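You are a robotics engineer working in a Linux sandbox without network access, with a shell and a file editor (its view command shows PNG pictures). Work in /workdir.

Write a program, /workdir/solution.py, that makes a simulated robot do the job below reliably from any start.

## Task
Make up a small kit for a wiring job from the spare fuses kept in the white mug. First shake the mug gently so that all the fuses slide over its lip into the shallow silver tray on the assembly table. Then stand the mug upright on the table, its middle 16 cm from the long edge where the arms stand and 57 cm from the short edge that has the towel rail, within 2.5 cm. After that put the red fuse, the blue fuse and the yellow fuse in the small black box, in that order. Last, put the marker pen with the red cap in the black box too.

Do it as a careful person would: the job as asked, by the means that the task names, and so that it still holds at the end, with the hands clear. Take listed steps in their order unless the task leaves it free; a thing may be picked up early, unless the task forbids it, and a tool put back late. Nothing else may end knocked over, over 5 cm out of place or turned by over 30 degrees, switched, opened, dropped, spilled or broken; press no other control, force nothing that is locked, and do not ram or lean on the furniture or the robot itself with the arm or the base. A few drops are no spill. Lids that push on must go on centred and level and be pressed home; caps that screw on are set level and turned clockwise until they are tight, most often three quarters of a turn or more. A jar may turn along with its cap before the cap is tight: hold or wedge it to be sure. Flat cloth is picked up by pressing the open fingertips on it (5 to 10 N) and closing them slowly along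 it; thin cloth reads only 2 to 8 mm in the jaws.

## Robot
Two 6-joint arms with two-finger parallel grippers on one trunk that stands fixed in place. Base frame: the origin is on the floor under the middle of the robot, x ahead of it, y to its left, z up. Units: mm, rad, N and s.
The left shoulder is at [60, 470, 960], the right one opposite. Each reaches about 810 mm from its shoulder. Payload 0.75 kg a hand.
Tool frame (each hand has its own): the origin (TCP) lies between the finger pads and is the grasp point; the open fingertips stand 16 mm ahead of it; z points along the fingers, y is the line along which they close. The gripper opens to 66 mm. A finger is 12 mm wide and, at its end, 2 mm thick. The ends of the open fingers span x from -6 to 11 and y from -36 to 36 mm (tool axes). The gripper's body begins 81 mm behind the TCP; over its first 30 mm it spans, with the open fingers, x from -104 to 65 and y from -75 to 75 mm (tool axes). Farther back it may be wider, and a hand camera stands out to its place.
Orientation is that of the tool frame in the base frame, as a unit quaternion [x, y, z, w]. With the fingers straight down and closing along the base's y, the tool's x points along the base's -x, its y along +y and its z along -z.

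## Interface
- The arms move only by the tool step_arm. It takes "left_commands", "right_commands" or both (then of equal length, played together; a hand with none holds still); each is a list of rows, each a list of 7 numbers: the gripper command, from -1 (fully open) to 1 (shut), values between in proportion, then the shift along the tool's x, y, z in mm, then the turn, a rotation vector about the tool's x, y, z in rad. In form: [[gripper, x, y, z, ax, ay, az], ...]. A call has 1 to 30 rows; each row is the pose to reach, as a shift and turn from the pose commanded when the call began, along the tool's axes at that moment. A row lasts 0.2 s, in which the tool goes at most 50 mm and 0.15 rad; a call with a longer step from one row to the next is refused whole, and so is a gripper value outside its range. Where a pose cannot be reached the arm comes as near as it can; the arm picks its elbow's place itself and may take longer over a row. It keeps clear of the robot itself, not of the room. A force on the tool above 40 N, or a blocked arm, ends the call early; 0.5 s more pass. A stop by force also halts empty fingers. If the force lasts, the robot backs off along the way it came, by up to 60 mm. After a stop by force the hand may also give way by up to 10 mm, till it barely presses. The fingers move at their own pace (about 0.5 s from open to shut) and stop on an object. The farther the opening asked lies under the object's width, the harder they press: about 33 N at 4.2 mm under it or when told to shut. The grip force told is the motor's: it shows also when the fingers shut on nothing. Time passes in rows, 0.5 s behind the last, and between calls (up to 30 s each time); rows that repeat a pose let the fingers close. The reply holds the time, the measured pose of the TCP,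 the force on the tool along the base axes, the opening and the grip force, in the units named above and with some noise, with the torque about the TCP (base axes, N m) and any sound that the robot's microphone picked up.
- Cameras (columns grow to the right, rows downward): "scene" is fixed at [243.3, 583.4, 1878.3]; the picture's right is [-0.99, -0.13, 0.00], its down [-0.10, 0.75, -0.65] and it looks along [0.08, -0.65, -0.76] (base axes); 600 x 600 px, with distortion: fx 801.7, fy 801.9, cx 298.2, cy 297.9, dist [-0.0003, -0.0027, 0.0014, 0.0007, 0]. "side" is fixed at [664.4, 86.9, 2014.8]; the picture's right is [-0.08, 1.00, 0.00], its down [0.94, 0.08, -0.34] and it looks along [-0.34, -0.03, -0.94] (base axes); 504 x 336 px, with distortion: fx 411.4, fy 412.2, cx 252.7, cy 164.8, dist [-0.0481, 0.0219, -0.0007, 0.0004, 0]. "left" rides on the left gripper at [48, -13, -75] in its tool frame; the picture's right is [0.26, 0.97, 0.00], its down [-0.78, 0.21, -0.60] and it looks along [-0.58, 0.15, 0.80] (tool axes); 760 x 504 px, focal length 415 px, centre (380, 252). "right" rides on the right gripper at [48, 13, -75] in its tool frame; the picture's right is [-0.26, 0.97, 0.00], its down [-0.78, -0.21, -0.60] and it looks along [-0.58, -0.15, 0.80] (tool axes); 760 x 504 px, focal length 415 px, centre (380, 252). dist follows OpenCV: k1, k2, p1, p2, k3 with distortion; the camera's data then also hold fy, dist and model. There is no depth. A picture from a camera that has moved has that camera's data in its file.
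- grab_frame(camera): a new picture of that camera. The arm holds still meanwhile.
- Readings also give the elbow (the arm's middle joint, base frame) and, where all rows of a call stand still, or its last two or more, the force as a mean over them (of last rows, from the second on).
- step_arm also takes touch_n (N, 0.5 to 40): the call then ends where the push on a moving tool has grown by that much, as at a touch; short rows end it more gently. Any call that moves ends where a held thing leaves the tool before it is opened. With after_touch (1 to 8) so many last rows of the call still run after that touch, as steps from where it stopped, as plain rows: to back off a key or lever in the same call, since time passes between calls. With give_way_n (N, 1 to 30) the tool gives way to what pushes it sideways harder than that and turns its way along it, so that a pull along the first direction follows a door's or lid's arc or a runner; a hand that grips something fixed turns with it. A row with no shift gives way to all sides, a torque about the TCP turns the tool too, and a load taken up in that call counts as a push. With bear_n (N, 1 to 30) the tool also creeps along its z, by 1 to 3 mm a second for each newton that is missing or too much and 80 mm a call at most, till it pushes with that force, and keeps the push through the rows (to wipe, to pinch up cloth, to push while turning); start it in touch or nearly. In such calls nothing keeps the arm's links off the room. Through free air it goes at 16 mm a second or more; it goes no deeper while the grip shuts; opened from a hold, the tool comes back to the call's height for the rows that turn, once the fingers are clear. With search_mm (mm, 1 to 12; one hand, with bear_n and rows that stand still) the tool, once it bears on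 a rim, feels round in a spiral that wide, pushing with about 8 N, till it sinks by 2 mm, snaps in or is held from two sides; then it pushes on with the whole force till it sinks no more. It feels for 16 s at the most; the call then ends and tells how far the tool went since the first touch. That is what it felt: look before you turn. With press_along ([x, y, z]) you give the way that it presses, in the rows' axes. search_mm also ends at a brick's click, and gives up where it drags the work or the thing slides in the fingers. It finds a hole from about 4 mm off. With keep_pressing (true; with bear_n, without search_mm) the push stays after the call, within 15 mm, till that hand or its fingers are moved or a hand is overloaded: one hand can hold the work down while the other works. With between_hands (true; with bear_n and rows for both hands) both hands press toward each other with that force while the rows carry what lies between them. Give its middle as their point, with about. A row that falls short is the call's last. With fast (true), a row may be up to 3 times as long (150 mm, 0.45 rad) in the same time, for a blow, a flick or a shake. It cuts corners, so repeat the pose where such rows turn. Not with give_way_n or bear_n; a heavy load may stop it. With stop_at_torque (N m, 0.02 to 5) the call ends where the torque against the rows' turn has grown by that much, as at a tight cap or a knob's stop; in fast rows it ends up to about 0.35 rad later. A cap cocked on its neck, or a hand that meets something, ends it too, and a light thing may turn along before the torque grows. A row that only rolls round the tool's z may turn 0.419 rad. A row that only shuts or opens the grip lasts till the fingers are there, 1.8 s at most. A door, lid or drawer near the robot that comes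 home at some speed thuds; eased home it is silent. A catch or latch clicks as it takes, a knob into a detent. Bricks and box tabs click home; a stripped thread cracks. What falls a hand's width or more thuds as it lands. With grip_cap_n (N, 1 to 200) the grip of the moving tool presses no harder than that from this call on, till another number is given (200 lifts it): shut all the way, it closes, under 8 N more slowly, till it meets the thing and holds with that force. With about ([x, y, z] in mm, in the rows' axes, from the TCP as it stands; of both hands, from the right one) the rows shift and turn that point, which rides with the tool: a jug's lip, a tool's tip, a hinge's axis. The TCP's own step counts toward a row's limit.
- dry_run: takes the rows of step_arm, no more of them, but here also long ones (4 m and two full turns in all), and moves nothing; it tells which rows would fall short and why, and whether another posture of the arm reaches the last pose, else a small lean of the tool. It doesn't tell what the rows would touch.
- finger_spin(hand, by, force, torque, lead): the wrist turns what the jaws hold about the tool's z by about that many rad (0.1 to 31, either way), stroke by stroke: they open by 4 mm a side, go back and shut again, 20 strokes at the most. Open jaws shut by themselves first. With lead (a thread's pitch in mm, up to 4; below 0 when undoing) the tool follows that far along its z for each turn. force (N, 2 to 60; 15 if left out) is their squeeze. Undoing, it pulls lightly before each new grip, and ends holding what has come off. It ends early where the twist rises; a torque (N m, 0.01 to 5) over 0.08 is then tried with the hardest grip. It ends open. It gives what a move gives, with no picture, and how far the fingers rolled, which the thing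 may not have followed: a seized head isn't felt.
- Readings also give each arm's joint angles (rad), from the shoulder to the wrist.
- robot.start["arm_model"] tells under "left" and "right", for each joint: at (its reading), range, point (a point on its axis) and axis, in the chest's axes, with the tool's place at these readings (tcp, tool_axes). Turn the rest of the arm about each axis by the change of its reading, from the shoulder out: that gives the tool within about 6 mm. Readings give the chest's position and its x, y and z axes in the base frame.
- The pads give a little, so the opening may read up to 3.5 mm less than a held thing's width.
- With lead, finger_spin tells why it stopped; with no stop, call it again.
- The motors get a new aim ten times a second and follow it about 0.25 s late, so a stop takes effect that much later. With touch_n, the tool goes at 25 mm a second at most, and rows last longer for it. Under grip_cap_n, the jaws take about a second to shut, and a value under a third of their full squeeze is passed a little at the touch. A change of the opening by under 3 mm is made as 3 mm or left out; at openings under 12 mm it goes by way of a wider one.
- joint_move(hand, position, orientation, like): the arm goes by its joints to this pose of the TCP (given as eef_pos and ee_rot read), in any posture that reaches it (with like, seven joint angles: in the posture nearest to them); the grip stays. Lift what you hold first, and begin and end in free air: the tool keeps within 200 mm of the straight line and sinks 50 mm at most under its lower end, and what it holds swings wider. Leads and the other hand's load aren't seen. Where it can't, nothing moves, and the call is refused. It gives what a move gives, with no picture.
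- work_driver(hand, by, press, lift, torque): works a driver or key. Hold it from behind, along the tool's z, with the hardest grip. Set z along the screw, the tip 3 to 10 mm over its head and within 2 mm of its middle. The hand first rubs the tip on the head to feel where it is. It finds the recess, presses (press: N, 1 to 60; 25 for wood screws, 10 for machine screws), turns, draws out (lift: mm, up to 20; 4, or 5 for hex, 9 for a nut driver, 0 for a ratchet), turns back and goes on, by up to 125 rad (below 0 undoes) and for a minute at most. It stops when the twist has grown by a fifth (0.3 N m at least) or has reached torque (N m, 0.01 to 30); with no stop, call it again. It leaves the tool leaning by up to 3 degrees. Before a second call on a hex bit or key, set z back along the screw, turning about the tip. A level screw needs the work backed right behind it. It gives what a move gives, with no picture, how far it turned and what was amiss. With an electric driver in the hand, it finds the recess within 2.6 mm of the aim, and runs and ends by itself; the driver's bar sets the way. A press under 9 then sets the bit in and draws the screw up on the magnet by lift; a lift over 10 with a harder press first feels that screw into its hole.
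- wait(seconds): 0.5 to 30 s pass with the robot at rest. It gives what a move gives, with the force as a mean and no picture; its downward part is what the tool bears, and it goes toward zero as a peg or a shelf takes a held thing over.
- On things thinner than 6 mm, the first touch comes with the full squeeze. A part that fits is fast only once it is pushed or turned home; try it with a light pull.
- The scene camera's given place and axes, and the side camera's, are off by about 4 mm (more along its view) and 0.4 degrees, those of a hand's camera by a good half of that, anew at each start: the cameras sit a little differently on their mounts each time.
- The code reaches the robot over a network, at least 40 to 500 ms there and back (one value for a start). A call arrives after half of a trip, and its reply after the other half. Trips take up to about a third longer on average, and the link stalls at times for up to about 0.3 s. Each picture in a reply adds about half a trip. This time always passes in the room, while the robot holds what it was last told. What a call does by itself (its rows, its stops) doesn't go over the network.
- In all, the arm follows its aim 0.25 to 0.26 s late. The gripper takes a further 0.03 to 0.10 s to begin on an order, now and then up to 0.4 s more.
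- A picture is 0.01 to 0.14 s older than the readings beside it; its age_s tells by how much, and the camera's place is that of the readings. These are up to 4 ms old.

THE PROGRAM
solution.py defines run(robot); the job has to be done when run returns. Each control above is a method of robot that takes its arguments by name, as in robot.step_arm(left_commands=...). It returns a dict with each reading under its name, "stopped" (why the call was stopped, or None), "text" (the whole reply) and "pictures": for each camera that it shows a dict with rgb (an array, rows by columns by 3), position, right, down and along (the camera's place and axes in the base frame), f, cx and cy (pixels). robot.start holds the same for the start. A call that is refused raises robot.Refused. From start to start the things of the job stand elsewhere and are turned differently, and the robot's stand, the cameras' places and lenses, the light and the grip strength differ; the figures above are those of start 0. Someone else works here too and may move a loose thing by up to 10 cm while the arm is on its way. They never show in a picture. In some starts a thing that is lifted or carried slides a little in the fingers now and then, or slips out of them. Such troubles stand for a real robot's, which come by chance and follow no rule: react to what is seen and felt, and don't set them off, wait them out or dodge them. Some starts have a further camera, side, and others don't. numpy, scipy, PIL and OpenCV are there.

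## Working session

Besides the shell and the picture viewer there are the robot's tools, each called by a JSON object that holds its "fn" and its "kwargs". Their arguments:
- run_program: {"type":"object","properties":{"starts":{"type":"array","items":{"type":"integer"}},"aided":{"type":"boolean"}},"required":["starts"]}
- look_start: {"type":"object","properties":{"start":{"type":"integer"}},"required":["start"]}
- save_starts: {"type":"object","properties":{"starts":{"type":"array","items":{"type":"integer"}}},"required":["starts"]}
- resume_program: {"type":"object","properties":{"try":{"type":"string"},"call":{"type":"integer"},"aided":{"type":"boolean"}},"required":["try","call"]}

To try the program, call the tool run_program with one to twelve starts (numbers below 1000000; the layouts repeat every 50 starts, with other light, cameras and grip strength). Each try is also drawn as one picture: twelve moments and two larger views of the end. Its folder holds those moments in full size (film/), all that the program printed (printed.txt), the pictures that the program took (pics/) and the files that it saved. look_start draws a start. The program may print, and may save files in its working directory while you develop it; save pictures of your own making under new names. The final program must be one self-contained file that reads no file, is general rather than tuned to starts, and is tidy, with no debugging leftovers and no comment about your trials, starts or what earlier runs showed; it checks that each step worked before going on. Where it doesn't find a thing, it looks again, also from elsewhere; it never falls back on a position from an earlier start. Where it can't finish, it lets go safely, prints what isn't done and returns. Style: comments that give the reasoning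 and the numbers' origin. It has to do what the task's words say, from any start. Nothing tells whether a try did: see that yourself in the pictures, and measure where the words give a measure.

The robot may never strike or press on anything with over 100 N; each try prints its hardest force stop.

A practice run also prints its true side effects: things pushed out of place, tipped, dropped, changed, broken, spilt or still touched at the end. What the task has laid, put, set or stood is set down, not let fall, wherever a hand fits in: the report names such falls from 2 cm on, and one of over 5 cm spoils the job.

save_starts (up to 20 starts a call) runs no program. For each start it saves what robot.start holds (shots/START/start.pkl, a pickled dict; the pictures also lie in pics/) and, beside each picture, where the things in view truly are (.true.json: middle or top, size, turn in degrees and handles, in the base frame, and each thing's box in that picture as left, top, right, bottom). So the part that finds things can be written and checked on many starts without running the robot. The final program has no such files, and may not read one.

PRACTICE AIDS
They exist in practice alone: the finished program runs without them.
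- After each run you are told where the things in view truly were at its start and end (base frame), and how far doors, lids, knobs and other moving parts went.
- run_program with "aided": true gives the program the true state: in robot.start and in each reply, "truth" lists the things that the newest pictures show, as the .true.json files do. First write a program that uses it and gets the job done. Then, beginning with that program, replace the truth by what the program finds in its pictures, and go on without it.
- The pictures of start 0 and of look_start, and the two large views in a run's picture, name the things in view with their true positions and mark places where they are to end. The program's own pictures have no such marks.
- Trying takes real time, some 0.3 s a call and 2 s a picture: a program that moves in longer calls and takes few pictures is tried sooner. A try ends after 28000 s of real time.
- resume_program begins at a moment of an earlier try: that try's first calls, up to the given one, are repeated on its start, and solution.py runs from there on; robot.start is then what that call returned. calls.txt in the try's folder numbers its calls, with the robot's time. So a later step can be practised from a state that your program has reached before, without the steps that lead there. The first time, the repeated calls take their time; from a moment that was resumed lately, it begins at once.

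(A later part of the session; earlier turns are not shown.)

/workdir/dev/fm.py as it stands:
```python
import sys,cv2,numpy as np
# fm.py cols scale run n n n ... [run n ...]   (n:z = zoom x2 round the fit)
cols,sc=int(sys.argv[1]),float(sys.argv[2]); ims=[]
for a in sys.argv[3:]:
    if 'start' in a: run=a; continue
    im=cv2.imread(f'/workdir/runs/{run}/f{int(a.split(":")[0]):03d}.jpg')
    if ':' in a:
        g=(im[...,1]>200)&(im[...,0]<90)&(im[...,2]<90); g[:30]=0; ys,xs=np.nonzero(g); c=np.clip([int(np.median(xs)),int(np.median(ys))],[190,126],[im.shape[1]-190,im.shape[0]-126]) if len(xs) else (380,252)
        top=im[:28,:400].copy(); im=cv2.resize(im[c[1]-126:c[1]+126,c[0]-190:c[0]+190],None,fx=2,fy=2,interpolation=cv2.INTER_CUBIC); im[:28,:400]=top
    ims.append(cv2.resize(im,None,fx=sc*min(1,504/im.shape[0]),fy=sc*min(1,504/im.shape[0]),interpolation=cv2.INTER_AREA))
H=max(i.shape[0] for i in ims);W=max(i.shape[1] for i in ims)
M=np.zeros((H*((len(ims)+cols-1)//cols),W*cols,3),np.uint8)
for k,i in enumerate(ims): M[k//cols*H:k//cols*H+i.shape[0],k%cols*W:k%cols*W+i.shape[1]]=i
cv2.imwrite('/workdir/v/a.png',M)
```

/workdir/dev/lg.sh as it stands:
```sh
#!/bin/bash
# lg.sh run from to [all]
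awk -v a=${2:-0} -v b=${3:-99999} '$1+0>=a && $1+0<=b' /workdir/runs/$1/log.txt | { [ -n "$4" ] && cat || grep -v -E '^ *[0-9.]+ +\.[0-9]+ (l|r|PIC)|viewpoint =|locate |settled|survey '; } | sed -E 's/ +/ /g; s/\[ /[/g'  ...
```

```bash
cd /workdir; W=170 dev/lg.sh 018_start1 0 40 | head -20; for s in 0 1 17 34 8 38 28 2 10 20 47 19; do echo == $s; grep -E "MOVED|Setback|draw_out r|draw_out l|fold|put (right|left) tray" runs/018_start$s/log.txt | sed -E 's/ +/ /g; s/\[ /[/g; s/PRINT Setback://' | cut -c1-110; done; python dev/fm.py 2 0.8 018_start1 5 6
```

```text
 0.0 get_bearings 
 5.3 #1 search mug [434.6 32.7 920. ] h 178 tilt [0. 0.] q 0.78 seen 0.92 ERR [3.6 2.7 0.5] yaw -1.8 ttilt 0 1.6s
 5.3 #2 search tray [481.2 -121.4 920. ] h 92 tilt [0. 0.] q 0.78 seen 0.83 ERR [4.2 0.6 0. ] yaw 0.1 ttilt 0 0.6s
 5.3 #3 search box [410.9 -347.3 920. ] h 73 tilt [0. 0.] q 0.75 seen 0.87 ERR [4.9 1.7 0.5] yaw -0.2 ttilt 0 0.7s
 5.3 #4 search pen [297.2 -156.5 929. ] h 276 tilt [0. 0.] q 0.85 seen 1.00 ERR [5.2 1.5 0. ] yaw 0.5 ttilt 0 1.7s
 14.2 #5 search corner [333.4 697. 919.1] h -5 tilt [-0.7 0.2] q 0.64 seen 0.98 ERR [63.4 97. -0.9] yaw -5.3 ttilt 0 0.5s
 18.0 #6 refine corner [342.2 693.5 917.4] h -5 tilt [0.5 2.5] q 0.81 seen 0.43 ERR [72.2 93.5 -2.6] yaw -5.1 ttilt 0 0.4s
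 18.0 get_bearings = True 
 18.0 pour 
 18.0 mug_shift 
 22.1 #7 search mug [434.5 32.8 920. ] h 178 tilt [0. 0.] q 0.77 seen 0.92 ERR [3.5 2.8 0.5] yaw -1.7 ttilt 0 1.5s
 22.1 #8 search tray [481.7 -121.8 920. ] h 91 tilt [0. 0.] q 0.79 seen 0.83 ERR [4.7 0.2 0. ] yaw -0.9 ttilt 0 0.8s
 22.1 mug_shift = [10.5 90.5 0. ] 
 22.1 take_mug [10.5 90.5 0. ]
 22.1 handle = Plan(0.0 at [362.6 36.7 977. ] h -92 p 30 open 28) 
 22.1 pour = [] 14.5 
 22.1 mug_cost = 14.5 
 22.1 handle = Plan(0.0 at [362.5 33.3 977. ] h 88 p 30 open 28) 
 22.1 pour = [] 6.1 
 22.1 mug_cost = 6.1 
== 0
 443.3 MOVED pen [365.0, -116.0, 929.0] 88.0 -> [425.0, -91.0, 928.0] 76.0 54
 443.3  the pen isn't where it was
== 1
 258.5  a finger landed beside the blue fuse on something else
 307.2  a finger landed beside the blue fuse on something else
 325.9 draw_out right blue fuse Plan(0.8 at [481.8 -65.8 946.1] h 59 p 60 open 0) [-1. -30. -0.]
 419.5 put right tray
 640.9 MOVED pen [292.0, -158.0, 929.0] -84.0 -> [387.0, -157.0, 930.0] -58.0 126
 640.9  the pen isn't where it was
== 17
 158.4 draw_out right red fuse Plan(5.4 at [491.7 -20.1 963.1] h 61 p 65 open 0) [29.8 3.8 0. ]
 202.9  the right arm can't reach that far
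 221.3 draw_out right red fuse Plan(13.9 at [501.4 -19.5 940.3] h 45 p 65 open 0) [29.8 3.5 0. ]
 265.5  the right arm can't reach that far
 282.8 draw_out right red fuse Plan(12.4 at [507.7 -21. 939.4] h 45 p 65 open 0) [29.8 3.3 0. ]
 324.2  the right arm can't reach that far
 390.1 put right tray
 621.4 draw_out right yellow fuse Plan(2.9 at [546.9 -47.3 949.1] h 10 p 55 open 0) [8.7 28.7 0. ]
 770.5 MOVED pen [410.0, -23.0, 929.0] -71.0 -> [432.0, 19.0, 929.0] -68.0 0
 770.5  the pen isn't where it was
== 34
 159.1 draw_out right red fuse Plan(2.3 at [570.8 -23.7 958.1] h 26 p 45 open 0) [-8.2 28.9 0. ]
 212.0 draw_out right red fuse Plan(5.7 at [586. -13.8 945.2] h 25 p 45 open 0) [-16.3 25.2 0. ]
 271.0 draw_out right red fuse Plan(3.8 at [576.6 -23.7 950.2] h 10 p 40 open 0) [-14.3 26.4 0. ]
 332.1 draw_out right red fuse Plan(8.9 at [584. -14. 944.5] h 26 p 45 open 0) [-15.4 25.7 0. ]
 385.9 draw_out right red fuse Plan(8.2 at [583.8 -12.9 947.6] h 26 p 45 open 0) [-15.3 25.8 0. ]
 443.4 draw_out right red fuse Plan(7.8 at [584. -11.5 948.4] h 26 p 45 open 0) [-15.5 25.7 0. ]
 539.8  a finger landed beside the red fuse on something else
 541.5  the left arm can't reach that far
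 588.2  a finger landed beside the red fuse on something else
 606.0 draw_out right red fuse Plan(7.4 at [581.7 -12.2 946.4] h 26 p 45 open 0) [-15.6 25.6 0. ]
 686.0  the left arm can't reach that far
 688.9  the left arm can't reach that far
 731.9  a finger landed beside the red fuse on something else
 789.5  the red fuse slipped out
== 8
 383.8  can't find the yellow fuse
 456.9  the fingers missed the yellow fuse
== 38
 226.3 draw_out right blue fuse Plan(1.4 at [559.5 -44.8 963.5] h 40 p 50 open 0) [-15.8 25.5 0. ]
 403.7  the fingers missed the yellow fuse
 641.6  the pen didn't get down into the box
 679.9  the pen didn't get down into the box
 717.7  the pen didn't get down into the box
 744.1  the box isn't where it was
 758.6  the box isn't where it was
 794.1  the pen didn't get down into the box
 812.1  the box isn't where it was
 827.5  the box isn't where it was
 861.8  the pen didn't get down into the box
 880.2  the box isn't where it was
 896.4  the box isn't where it was
== 28
 232.1  a finger landed beside the red fuse on something else
 279.8  a finger landed beside the red fuse on something else
 297.3 draw_out right red fuse Plan(1.6 at [538.3 -40.6 958.3] h 42 p 55 open 0) [-24.5 17.3 0. ]
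 391.8 put right tray
 588.9 draw_out right yellow fuse Plan(3.1 at [469.7 -34.7 968.7] h 46 p 65 open 0) [23.4 18.7 0. ]
 674.9  a finger landed beside the yellow fuse on something else
 689.8 MOVED tray [511.0, -12.0, 935.0] -71.0 -> [502.0, -14.0, 935.0] -70.0 0
== 2
== 10
 151.5 MOVED mug [426.0, 124.0, 967.0] -166.0 -> [516.0, 127.0, 967.0] -165.0 0
 167.1  the mug has been moved
 311.2 draw_out right red fuse Plan(1.0 at [487.6 -1.8 949.4] h 48 p 55 open 0) [-28.9 -8.2 -0. ]
 500.8  a finger landed beside the blue fuse on something else
 520.7 draw_out right blue fuse Plan(2.4 at [427. 44.5 947.4] h 85 p 50 open 0) [15.4 -25.8 -0. ]
== 20
== 47
 132.1 draw_out right red fuse Plan(0.9 at [408.9 -40. 956.7] h 81 p 70 open 0) [8.7 28.7 0. ]
 168.3  the fingertips didn't get down to the red fuse
 242.7  the red fuse didn't get down into the box
 289.9 MOVED box [424.0, -319.0, 947.0] -79.0 -> [430.0, -318.0, 947.0] -79.0 0
 351.5  the blue fuse didn't get down into the box
 577.7 MOVED box [430.0, -316.0, 947.0] -79.0 -> [429.0, -322.0, 947.0] -79.0 0
 649.8  the right arm was stopped: out of reach
 652.6 fold 
 653.6  the right arm was stopped: out of reach
 684.3  the pen didn't get down into the box
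 703.7  the box isn't where it was
 720.5  the box isn't where it was
 734.6  the box isn't where it was
 751.3  the box isn't where it was
 768.4  the box isn't where it was
 784.0  the box isn't where it was
== 19
 132.2 draw_out right red fuse Plan(0.5 at [459.6 -40.2 945.6] h 62 p 65 open 0) [21.5 -20.9 -0. ]
 291.9  a finger landed beside the blue fuse on something else
 337.8  a finger landed beside the blue fuse on something else
 357.3 draw_out right blue fuse Plan(0.5 at [445.1 -83.4 959.5] h 30 p 70 open 0) [25.3 16.1 0. ]
 400.0 MOVED tray [481.0, -65.0, 935.0] 81.0 -> [497.0, -43.0, 935.0] 80.0 0
 405.2 draw_out right blue fuse Plan(1.1 at [458. -59.6 956.6] h -269 p 55 open 0) [27.1 12.9 0. ]
 446.7 MOVED tray [497.0, -43.0, 935.0] 80.0 -> [496.0, -35.0, 935.0] 78.0 0
 481.6  a finger landed beside the blue fuse on something else
 529.3  the right arm was stopped: stopped in row 6 (right hand): the held thing left the tool; the commanded 
 541.3 MOVED tray [496.0, -35.0, 935.0] 78.0 -> [503.0, -39.0, 935.0] 77.0 0
 546.9 draw_out right blue fuse Plan(1.4 at [477. -16.4 950.9] h 62 p 60 open 0) [26.4 -14.2 -0. ]
 576.3  the fingertips didn't get down to the blue fuse
 594.0 draw_out right blue fuse Plan(1.1 at [471. -22.8 955.7] h 62 p 55 open 0) [28.1 -10.6 -0. ]
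 646.8 draw_out right blue fuse Plan(1.2 at [480.8 -20.4 951.4] h 47 p 60 open 0) [25. -16.5 -0. ]
 670.4  the fingertips didn't get down to the blue fuse
 715.1  the fingers missed the blue fuse
 733.9 draw_out right blue fuse Plan(21.4 at [487.7 21.9 951.8] h 80 p 40 open 0) [5.9 -29.4 -0. ]
 779.5 MOVED tray [503.0, -39.0, 935.0] 77.0 -> [501.0, -48.0, 935.0] 78.0 0
 784.4 draw_out right blue fuse Plan(4.8 at [484.5 13.3 953.2] h 64 p 50 open 0) [7.2 -29.1 -0. ]
 828.3 MOVED tray [501.0, -48.0, 935.0] 78.0 -> [502.0, -54.0, 935.0] 79.0 0
 869.5 put right tray
```

View /workdir/v/a.png

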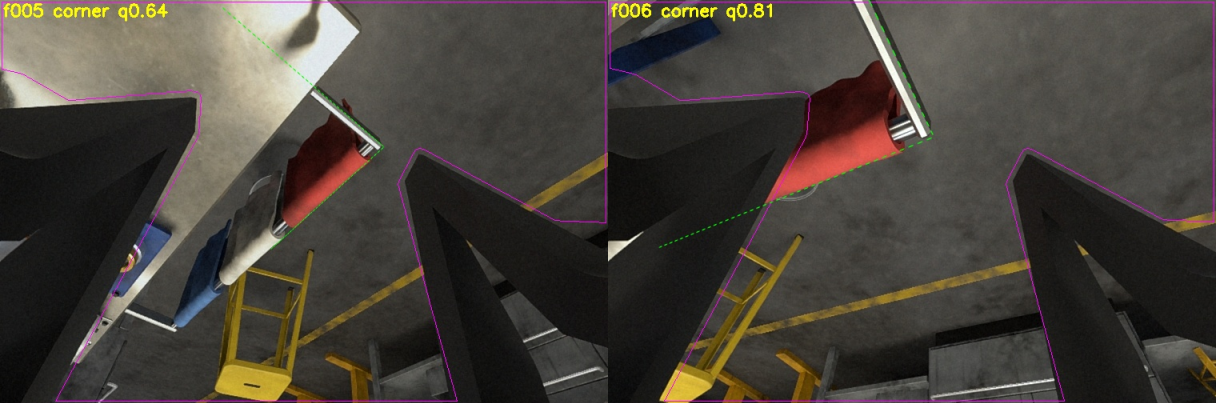

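```bash
cd /workdir; wc -l src/*.py; cat src/60_job.py
```

```text
   19 src/00_head.py
   98 src/10_geometry.py
  322 src/20_vision.py
   85 src/30_model.py
  199 src/40_arm.py
  155 src/50_plans.py
  463 src/60_job.py
 1341 total


# ----------------------------------------------------------------------------------- the job

FROM_LONG_EDGE, FROM_SHORT_EDGE = 160.0, 570.0
FOUND = 0.64    # true fits have a quality of 0.7 and more, chance ones stay near 0.5
# How far a hand's camera stands from a thing to find it, and how slanted it looks. The mug shows its
# handle best from aside; into the tray and the box one looks as steeply as the arm can.
SIGHTS = {"mug": (260, 43 * DEGREE), "tray": (260, 10 * DEGREE), "box": (260, 0), "pen": (250, 20 * DEGREE)}


class Job:
    """The right hand fills the box; the mug goes to the hand that can pour it more easily.

    Each step is written as one go that starts from whatever state it finds and returns True once it
    has seen its result; `persist` repeats it after a setback.
    """

    def __init__(self, robot):
        self.robot = robot
        self.left, self.right = self.arms = Arm(robot, "left"), Arm(robot, "right")
        self.things = {}           # the latest fit of everything that has been seen
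        self.setbacks = 0          # within the present step
        self.tried = []            # the ways in which that step has gone at a fuse
        self.mug_spot = None       # where the mug belongs, as the fixed camera sees it
        self.mug_goal = None       # the pose to set it down in, as the hand that holds it sees it
        self.stances = []          # those that it has gone through, to go back the same way

    def persist(self, step, goes=14):
        self.setbacks, self.tried, troubled = 0, [], False
        for _ in range(goes):
            try:
                if troubled:
                    self.recover()
                troubled = False
                if step():
                    return True
            except (Setback, self.robot.Refused) as trouble:
                print("Setback:", trouble)
                self.setbacks, troubled = self.setbacks + 1, True
        return False

    def recover(self):
        """Takes stock of what each hand still holds, and gets it out from among things."""
        for arm in self.arms:
            arm.set_opening(arm.opening, arm.force)
            if arm.held and arm.width < 3:
                place, axes = arm.load_pose()
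                self.things[arm.held] = Fit(np.r_[place[:2], self.things[arm.held].place[2]], heading_of(axes[:, 0]))
                arm.held = None
            if not arm.held and arm.opening == 0 and arm.width >= 3:
                arm.set_opening(arm.width + 10)
            stopped, arm.stopped = arm.stopped, False
            if stopped and arm.at[2] < 0.8:
                arm.fold()
            arm.withdraw()

    # Moving about

    def planner(self, arm, without=()):
        other = self.left if arm is self.right else self.right
        solids = hand_solids(other.place, other.axes)
        for name, fit in self.things.items():
            if name in PARTS and name not in (*without, arm.held, other.held):
                solids += solids_of(name, *pose_of(name, fit))
        return Planner(arm, solids, min(self.setbacks, 4))

    def travel(self, arm, place, axes):
        if length(place - arm.place) > 15 or length(rotvec(arm.axes.T @ axes)) > 0.1:
            arm.follow(self.planner(arm).route(place, axes), 20 if arm.held else 35)

    def park(self, *arms):
        """In front of its shoulder and well over the table, a hand hides nothing from the fixed cameras."""
        for arm in arms:
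            self.travel(arm, np.r_[300, arm.shoulder[1], TABLE + 240], tool_axes(0, np.pi / 2))

    def steer(self, arm, name, plan, stations):
        """Closes in on a planned pose at a thing, and returns that pose as corrected at each station."""
        place, axes = plan.place, rot(arm.tilt) @ plan.axes if name in LOOSE else plan.axes
        self.travel(arm, place + way_back(axes, plan.rise, stations[0] + 15), axes)
        if not arm.held:
            arm.set_opening(plan.opening)
        for station, doubt in zip(stations, (1, 0.4)):
            arm.way_out = place + way_back(axes, plan.rise, stations[0]), axes, plan.rise
            arm.line(place + way_back(axes, plan.rise, station), axes, 8)
            view, last = arm.look(), self.things[name]
            if arm.held == "pen":
                load = place + axes @ arm.grip[0], axes @ arm.grip[1]
                self.check_grip(arm, view)
                place, axes = arm.holding_at(*load)
            fit = refine(self.masked(view, name, arm.tilt), name, last, 9 * doubt, 6 * DEGREE * doubt,
                         lift=1 + 4 * doubt, tilt=(5 if name in FUSES else 2.5) * DEGREE * doubt)
            if fit.seen < 0.2 and doubt < 1:    # the fingers hide it by now
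                break
            if fit.quality < FOUND or fit.seen < 0.2 or length(fit.place - last.place) > 30:
                raise Setback(f"the {name} isn't where it was")
            turn = rot((fit.heading - last.heading) * UP)
            place, axes, self.things[name] = fit.place + turn @ (place - last.place), turn @ axes, fit
        return place, axes

    # Finding things

    def masked(self, view, name, tilt):
        """The view with all that may hide this thing covered. What is loose doesn't show the camera's
        tilt error, so the known `tilt` is taken out for it."""
        for arm in self.arms:
            if arm.held:
                view.cover(arm.place + arm.load_points() @ arm.axes.T)
        if name in LOOSE:
            view.level(tilt)
            for container in SIZES:
                hide_walls(view, container, self.things[container])
        if name in FUSES:
            view.paint_over(FUSES[name], self.things[name].place)
        return view

    def view_from(self, arm, target, distance, slant):
        plan = self.planner(arm).viewpoint(target, distance, slant)
        self.travel(arm, plan.place, plan.axes)
        if not arm.held and arm.opening < OPEN:
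            arm.set_opening(OPEN)
        return arm.look()

    def fixed_view(self, camera):
        return View(self.robot.grab_frame(camera=camera)["pictures"][camera])

    def fixed_views(self):
        self.park(*self.arms)
        return (self.fixed_view(camera) for camera in ("scene", "side") if camera in self.robot.start["pictures"])

    def sweep(self):
        """Views of the table's near strip from the hands, one after the other."""
        for arm, y in ((self.right, -350), (self.right, -150), (self.right, 50), (self.left, 250)):
            self.park(*(other for other in self.arms if other is not arm))
            yield self.view_from(arm, np.array([self.things["edge"].place[0] + 130, y, TABLE]), 380, 25 * DEGREE)

    def pick_out(self, view, name, around, spans, tilt=0 * UP):
        """Notes where a thing is within these spans in x and y, and tells whether it was there at all."""
        headings = np.arange(0, 180 if name in SIZES else 360, 20 if name == "mug" else 10) * DEGREE
        tries = grid(*(np.arange(*span, 8) for span in spans), [TABLE + 9 * (name == "pen")], headings) + [*around[:2], 0, 0]
        pixels = self.masked(view, name, tilt).pixels(tries[:, :3])
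        tries = tries[((pixels > 0) & (pixels < view.open.shape[::-1])).all(axis=1)]
        if len(tries):
            fit = search(view, name, tries[:, :3], tries[:, 3])
            if fit.quality > FOUND and fit.seen > 0.3:
                self.things[name] = fit
                return True
        return False

    def survey(self, *names):
        """Finds things anywhere on the near half of the table."""
        for view in chain(self.fixed_views(), self.sweep()):
            names = [name for name in names if not self.pick_out(view, name, self.things["edge"].place, ((0, 400), (-640, 500)))]
            if not names:
                return
        raise Setback(f"can't find the {names[0]}")

    def locate(self, arm, name):
        """Finds a thing with a hand's camera, and returns a view that has it in the middle. Someone may
        have moved it by 10 cm since it was last seen."""
        for _ in range(3):
            last = self.things[name]
            view = self.view_from(arm, last.place, *SIGHTS[name])
            if not self.pick_out(view, name, last.place, [(-128, 129)] * 2, arm.tilt):
                self.survey(name)
            elif length(self.things[name].place - last.place) < 40:
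                arm.tilt = arm.tilt if name in LOOSE else self.things[name].tilt
                return view
        raise Setback(f"can't get a good look at the {name}")

    def fuses_in(self, container):
        """The names of the fuses that show in the tray or the box; their fits are noted."""
        view, names = self.locate(self.right, container), []
        view.level(self.right.tilt)
        hide_walls(view, container, self.things[container])
        for name in FUSES:
            fuse = find_fuse(view, name, room_in(container, self.things[container]))
            if fuse and fuse.quality > FOUND:
                self.things[name] = fuse
                names.append(name)
        return names

    def check_grip(self, arm, view):
        """Measures how the mug or the pen sits in the fingers: it droops, and it may slide."""
        name, (place, axes) = arm.held, arm.load_pose()
        guess = fit_of(place, axes)
        if name == "mug":
            guess = guess._replace(place=arm.place + rot(-guess.tilt) @ (place - arm.place))
        fit = refine(view, name, guess, 5, 4 * DEGREE, 4, 12 * DEGREE)
        if fit.quality > 0.5:
            arm.take_on(name, *(pose_of(name, fit) if name == "pen" else apparent_pose(arm.place, fit)))

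    def get_bearings(self):
        """Finds the table's two edges and the things on it."""
        self.things["edge"] = edge = max(map(find_long_edge, self.fixed_views()), key=lambda fit: fit.quality)
        self.survey("mug", "tray", "box", "pen")
        # No fixed camera shows the corner with the towel rail well; it lies somewhat left of the left
        # shoulder. It is found from above, and measured from so near that the hand's errors hardly count.
        place = edge.place + self.left.shoulder[1] * flat(edge.heading + np.pi / 2)
        self.travel(self.left, place + (10, (90, 190, 10)[self.setbacks % 3], 240), tool_axes(20 * DEGREE, np.pi / 2))
        tries = grid(range(-40, 41, 5), range(-20, 441, 5), [0], np.arange(-6, 7, 2) * DEGREE) + [*place, edge.heading]
        far = search(self.left.look(), "corner", tries[:, :3], tries[:, 3], tilt=1.5 * DEGREE)
        if far.quality < FOUND:
            raise Setback("can't find the table's corner")
        guess = Fit(np.r_[far.place[:2], TABLE], edge.heading)
        self.travel(self.left, guess.place + (0, -30, 70), tool_axes(45 * DEGREE, np.pi / 2))
        near = refine(self.left.look(), "corner", guess, turn=3 * DEGREE)
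        corner, mug = near if near.quality > FOUND and length(near.place - guess.place) < 25 else far, self.things["mug"]
        out, along = flat(edge.heading), flat(edge.heading + np.pi / 2)
        off = ((FROM_LONG_EDGE - (mug.place - edge.place) @ out) * out
               + ((corner.place - mug.place) @ along - FROM_SHORT_EDGE) * along)
        # The cameras' errors alone come to as much as 15 mm, so less is no sign of the mug being off.
        self.mug_spot = mug.place + off * ramp(length(off), 15, 25)
        return True

    # The mug

    def mug_shift(self):
        """How far the mug has to move. Its handle doesn't show from afar when it is in front of the
        mug, so the heading that was last known stands."""
        heading = self.things["mug"].heading
        self.survey("mug", "tray")
        mug = self.things["mug"] = self.things["mug"]._replace(heading=heading)
        # With its handle, the mug's middle lies 19 mm off its axis; this aim suits both. Part of the
        # 25 mm allowed may be spent on keeping clear of the tray.
        aim, offsets = self.mug_spot - 7 * flat(heading), grid(range(-12, 13, 3), range(-12, 13, 3), [0])
        cost = crowding(solids_of("tray", *pose_of("tray", self.things["tray"])), outline("mug"), aim + offsets, np.eye(3), room=12)
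        return aim + offsets[np.argmin(cost + (length(offsets) / 8) ** 2)] - mug.place

    def mug_cost(self, arm, shift, to_pour):
        """How hard it would be for this arm to take the mug, to pour if asked, and to set it down."""
        mug, twin = self.things["mug"], copy(arm)
        planner = Planner(twin, self.planner(arm, ["mug"]).solids)
        plan = planner.handle(mug)
        twin.place, twin.axes, twin.width = plan.place, plan.axes, 10
        twin.take_on("mug", *pose_of("mug", mug))
        cost = plan.cost + planner.path_cost(twin.joints(plan.place + shift, plan.axes)[None, None], 0)[0] / 4
        return cost + (planner.pour(upright_stance(mug.place + shift, mug.heading), self.things["tray"])[1] if to_pour else 0)

    def take_mug(self, shift, to_pour=False):
        """Lifts the mug by its handle and holds it over its place, `shift` away. Returns the arm."""
        arm, stood = min(self.arms, key=lambda arm: self.mug_cost(arm, shift, to_pour)), self.things["mug"].place
        self.locate(arm, "mug")
        plan = self.planner(arm, ["mug"]).handle(self.things["mug"])
        place, axes = self.steer(arm, "mug", plan, (80, 40))
        mug = self.things["mug"]
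        if length(mug.place - stood) > 30:
            raise Setback("the mug has been moved")
        if arm.press(place, axes, -axes[:, 2]) > 10:
            raise Setback("a finger didn't get through the handle")
        arm.set_opening(0)
        if not 5 < arm.width < 18:    # the handle is 9 to 12 mm thick
            raise Setback("the fingers missed the handle")
        seen, leaning = apparent_pose(arm.place, mug)
        arm.take_on("mug", seen, leaning)
        self.mug_goal, self.stances = (seen + shift, leaning), [upright_stance(mug.place, mug.heading)]
        arm.way_out = None
        arm.line(arm.place + 60 * UP, axes, 6)
        self.check_grip(arm, arm.look())
        self.swing_mug(arm, upright_stance(mug.place + shift, mug.heading), 12)
        del self.stances[0]
        return arm

    def swing_mug(self, arm, stance, pace, **options):
        stances = np.linspace(self.stances[-1], stance, 25)[1:]
        arm.follow(arm.joints(*arm.holding_at(*mug_poses(stances))), pace, **options)
        self.stances.append(stance)

    def set_mug_down(self, arm):
        """Swings the mug back by way of the stance that the shaking began from, and stands it up."""
        while len(self.stances) > 1:
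            earlier = self.stances[:-1][:2]
            self.swing_mug(arm, earlier[-1], 12)
            self.stances = earlier
        self.check_grip(arm, arm.look())
        place, axes = arm.holding_at(*self.mug_goal)
        arm.line(place + 30 * UP, axes, 8)
        arm.way_out = place + 50 * UP, axes, 0
        if arm.press(place - 8 * UP, axes) > 27:
            self.mug_goal = self.mug_goal[0] + 8 * flat(heading_of(place - self.things["tray"].place)), self.mug_goal[1]
            raise Setback("something is in the mug's way")
        arm.set_opening(0, force=4, rows=6)    # a slack grip lets it settle on its foot
        self.things["mug"] = Fit(np.r_[arm.load_pose()[0][:2], TABLE], heading_of(self.mug_goal[1][:, 0]))
        arm.held, arm.way_out = None, (arm.place - 80 * axes[:, 2], axes, 0)
        arm.set_opening(34)    # the inner finger is then halfway between the handle and the wall
        arm.withdraw()

    def tray_stays(self, arm, first):
        """Whether the tray's edges still show as in the first view, where the arm doesn't hide them."""
        view, first = self.fixed_view("scene"), copy(first)
        arm.hide_in(view)
        first.open = view.open
        (before, _), (now, _) = (one.quality(SHAPES["tray"], *pose_of("tray", self.things["tray"]), 1.5) for one in (first, view))
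        return before - now < 0.22

    def pour(self):
        """Shakes the mug out over the tray, as long as that is seen to stay put, and sets it down."""
        for arm in self.arms:
            if arm.held:
                self.set_mug_down(arm)
        shift, first = self.mug_shift(), self.fixed_view("scene")
        arm = self.take_mug(shift, to_pour=True)
        stances, _ = self.planner(arm).pour(self.stances[-1], self.things["tray"])
        self.swing_mug(arm, stances[0], 12)
        for stance in stances[1:]:
            if self.tried.count("alarm") < 3 and not self.tray_stays(arm, first):    # three in a row are false
                self.tried.append("alarm")
                raise Setback("the tray seems to have been moved")
            self.swing_mug(arm, stance, 4, wobble=6 * flat(stance[2]))
        self.set_mug_down(arm)
        self.park(self.left)
        # A fuse that still doesn't show after a second shaking isn't in the mug either.
        self.tried.append("shaken")
        return len(self.fuses_in("tray")) == len(FUSES) or self.tried.count("shaken") > 1

    def stand_mug(self):
        """Checks that the mug stands at its place, and stands it there if not."""
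        for arm in self.arms:
            if arm.held:
                self.set_mug_down(arm)
        shift = self.mug_shift()
        if length(shift) > 12:
            self.take_mug(shift)
        return length(shift) <= 12

    # The box

    def take(self, arm, name, plan):
        """Lifts a fuse or the pen."""
        place, axes = self.steer(arm, name, plan, (70, 30))
        if arm.press(place - 2 * UP, axes) > 8:
            raise Setback(f"a finger landed beside the {name} on something else")
        arm.set_opening(0, force=25 if name == "pen" else 15, rows=6)
        if not plan.opening - 24 < arm.width < plan.opening - 3 or arm.width < 3:
            raise Setback(f"the fingers missed the {name}")
        arm.take_on(name, *pose_of(name, self.things[name]))
        arm.withdraw()
        if arm.width < 3:
            raise Setback(f"the {name} slipped out")

    def put(self, arm, container):
        """Lays what the hand holds on the floor of the tray or the box."""
        name = arm.held
        if self.setbacks and self.tried[-1:] == ["put"]:
            self.locate(arm, container)
        self.tried.append("put")
        fit = self.things[container]
        plan = self.planner(arm, FUSES if name == "pen" else ()).drop(container, fit, self.right.shoulder if container == "tray" else fit.place)
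        rim = SIZES[container][2] - FLOOR
        place, axes = self.steer(arm, container, plan, (rim + 40, rim + 14))
        if arm.press(place, axes) > 19:    # more than two fuses high
            raise Setback(f"the {name} didn't get down into the {container}")
        self.things[name], arm.held = fit_of(*arm.load_pose()), None
        self.tried.append("let go")
        arm.set_opening(plan.opening)
        arm.withdraw()

    def draw_out(self, arm, name, plan, shift):
        """Draws a fuse away from the walls under the shut fingertips."""
        place, axes = self.steer(arm, name, plan._replace(opening=44), (70, 35))    # shut, they would hide it
        arm.set_opening(0)
        if arm.press(place - 8 * UP, axes) > 16:
            raise Setback(f"the fingertips didn't get down to the {name}")
        free = arm.trail()
        arm.line(arm.place - 7 * UP, axes, 4)    # that presses with some 7 N
        arm.line(arm.place + shift, axes, 4)
        arm.line(arm.place + 2 * UP, axes, 4, trail=free)
        arm.way_out = arm.place + way_back(axes, RISE, 70), axes, RISE
        arm.withdraw()

    def fetch_fuse(self, name):
        """Takes this fuse; or, if it lies badly, does what makes it easiest to take next time."""
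        lying = self.fuses_in("tray")
        if name not in lying:
            top = max(lying, key=lambda other: self.things[other].place[2], default=None)
            if top and self.things[top].place[2] > self.things["tray"].place[2] + FLOOR + FUSE_BODY[2]:
                name = top    # it may lie under that one
            else:
                self.find_lost(name)
        fit, ways = self.things[name], []
        for arm, detour in ((self.right, 0), (self.left, 6)):
            self.park(self.left)
            planner = self.planner(arm)
            plan = planner.grasp(name, fit)
            covered = [other for other in lying if 3 < (self.things[other].place - fit.place)[2]
                       and length((self.things[other].place - fit.place)[:2]) < 25]
            ways.append((plan.cost + detour + 10 * len(covered), "take", arm, name, plan))
            if name not in lying or (ways[0][0] < 6 and not self.tried):
                continue
            for other in set(lying) - {name}:
                if length(self.things[other].place - fit.place) < 60:
                    plan, after = planner.grasp(other, self.things[other]), self.planner(self.right, [other]).grasp(name, fit)
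                    ways.append((plan.cost + after.cost + detour + 4, "take", arm, other, plan))
            shift = 30 * flat(heading_of(self.things["tray"].place - fit.place))
            plan = self.planner(arm, [name]).fingertip(fit, shift)
            ways.append((plan.cost + detour + 9, "draw", arm, name, plan, shift))
        _, action, arm, *details = way = min(ways, key=lambda way: way[0] + 4 * self.tried.count(way[1:4]))
        self.tried.append(way[1:4])
        if arm is self.left:
            self.park(self.right)
        (self.take if action == "take" else self.draw_out)(arm, *details)

    def find_lost(self, name):
        """Looks for a fuse on the table: first where it was last known, then all along."""
        edge, last = self.things["edge"], self.things.get(name, self.things["tray"])
        strip = Solid(edge.place + 145 * flat(edge.heading) + 50 * UP, (145, 1000, 50), axes=edge.axes)
        for view in chain([self.view_from(self.right, last.place, 300, 20 * DEGREE)], self.sweep()):
            for other in ("pen", "box"):
                place, axes = pose_of(other, self.things[other])
                view.cover(place + outline(other) @ axes.T, 12)
            fit = find_fuse(view, name, strip)
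            if fit and fit.quality > FOUND:
                self.things[name] = fit
                return
        raise Setback(f"can't find the {name}")

    def box_up(self, name):
        """Puts a fuse or the pen in the box, or checks that it is there."""
        for arm in self.arms:
            if arm.held:
                self.put(arm, "box" if arm is self.right and arm.held == name else "tray")
                return False
        self.park(self.left)
        boxed = self.fuses_in("box")
        if name in FUSES:
            if name in boxed and self.tried:
                return True
            self.fetch_fuse(name)
            return False
        self.locate(self.right, name)
        box, (place, axes) = self.things["box"], pose_of(name, self.things[name])
        ends = place + np.outer((-1, 1), axes[:, 0]) * PEN_SIZE[0] / 2
        if gap(room_in("box", box), ends).max() < 6 and ends[:, 2].max() < box.place[2] + BOX_SIZE[2] - 9:
            return True
        self.take(self.right, name, self.planner(self.right).grasp(name, self.things[name]))
        return False

    def clear_away(self):
        """Sets down whatever is still held, and takes both hands back."""
        self.recover()
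        for arm in self.arms:
            if arm.held == "mug":
                self.set_mug_down(arm)
            elif arm.held:
                arm.press(np.r_[arm.place[:2], TABLE], arm.axes)
                arm.held, arm.way_out = None, (arm.place + 80 * UP, arm.axes, 0)
                arm.set_opening(arm.width + 10)
                arm.withdraw()
        self.park(*self.arms)
        return True


def run(robot):
    job = Job(robot)
    steps = [("find the table's edges and the things", job.get_bearings),
             ("shake the fuses into the tray", job.pour),
             ("stand the mug at its place", job.stand_mug),
             *[(f"put the {name} in the box", partial(job.box_up, name)) for name in LOOSE],
             ("check that the mug still stands at its place", job.stand_mug)]
    while steps and job.persist(steps[0][1]):
        steps.pop(0)
    job.persist(job.clear_away, goes=3)
    print("Not done: " + "; ".join(what for what, _ in steps) if steps else "All done.")
```

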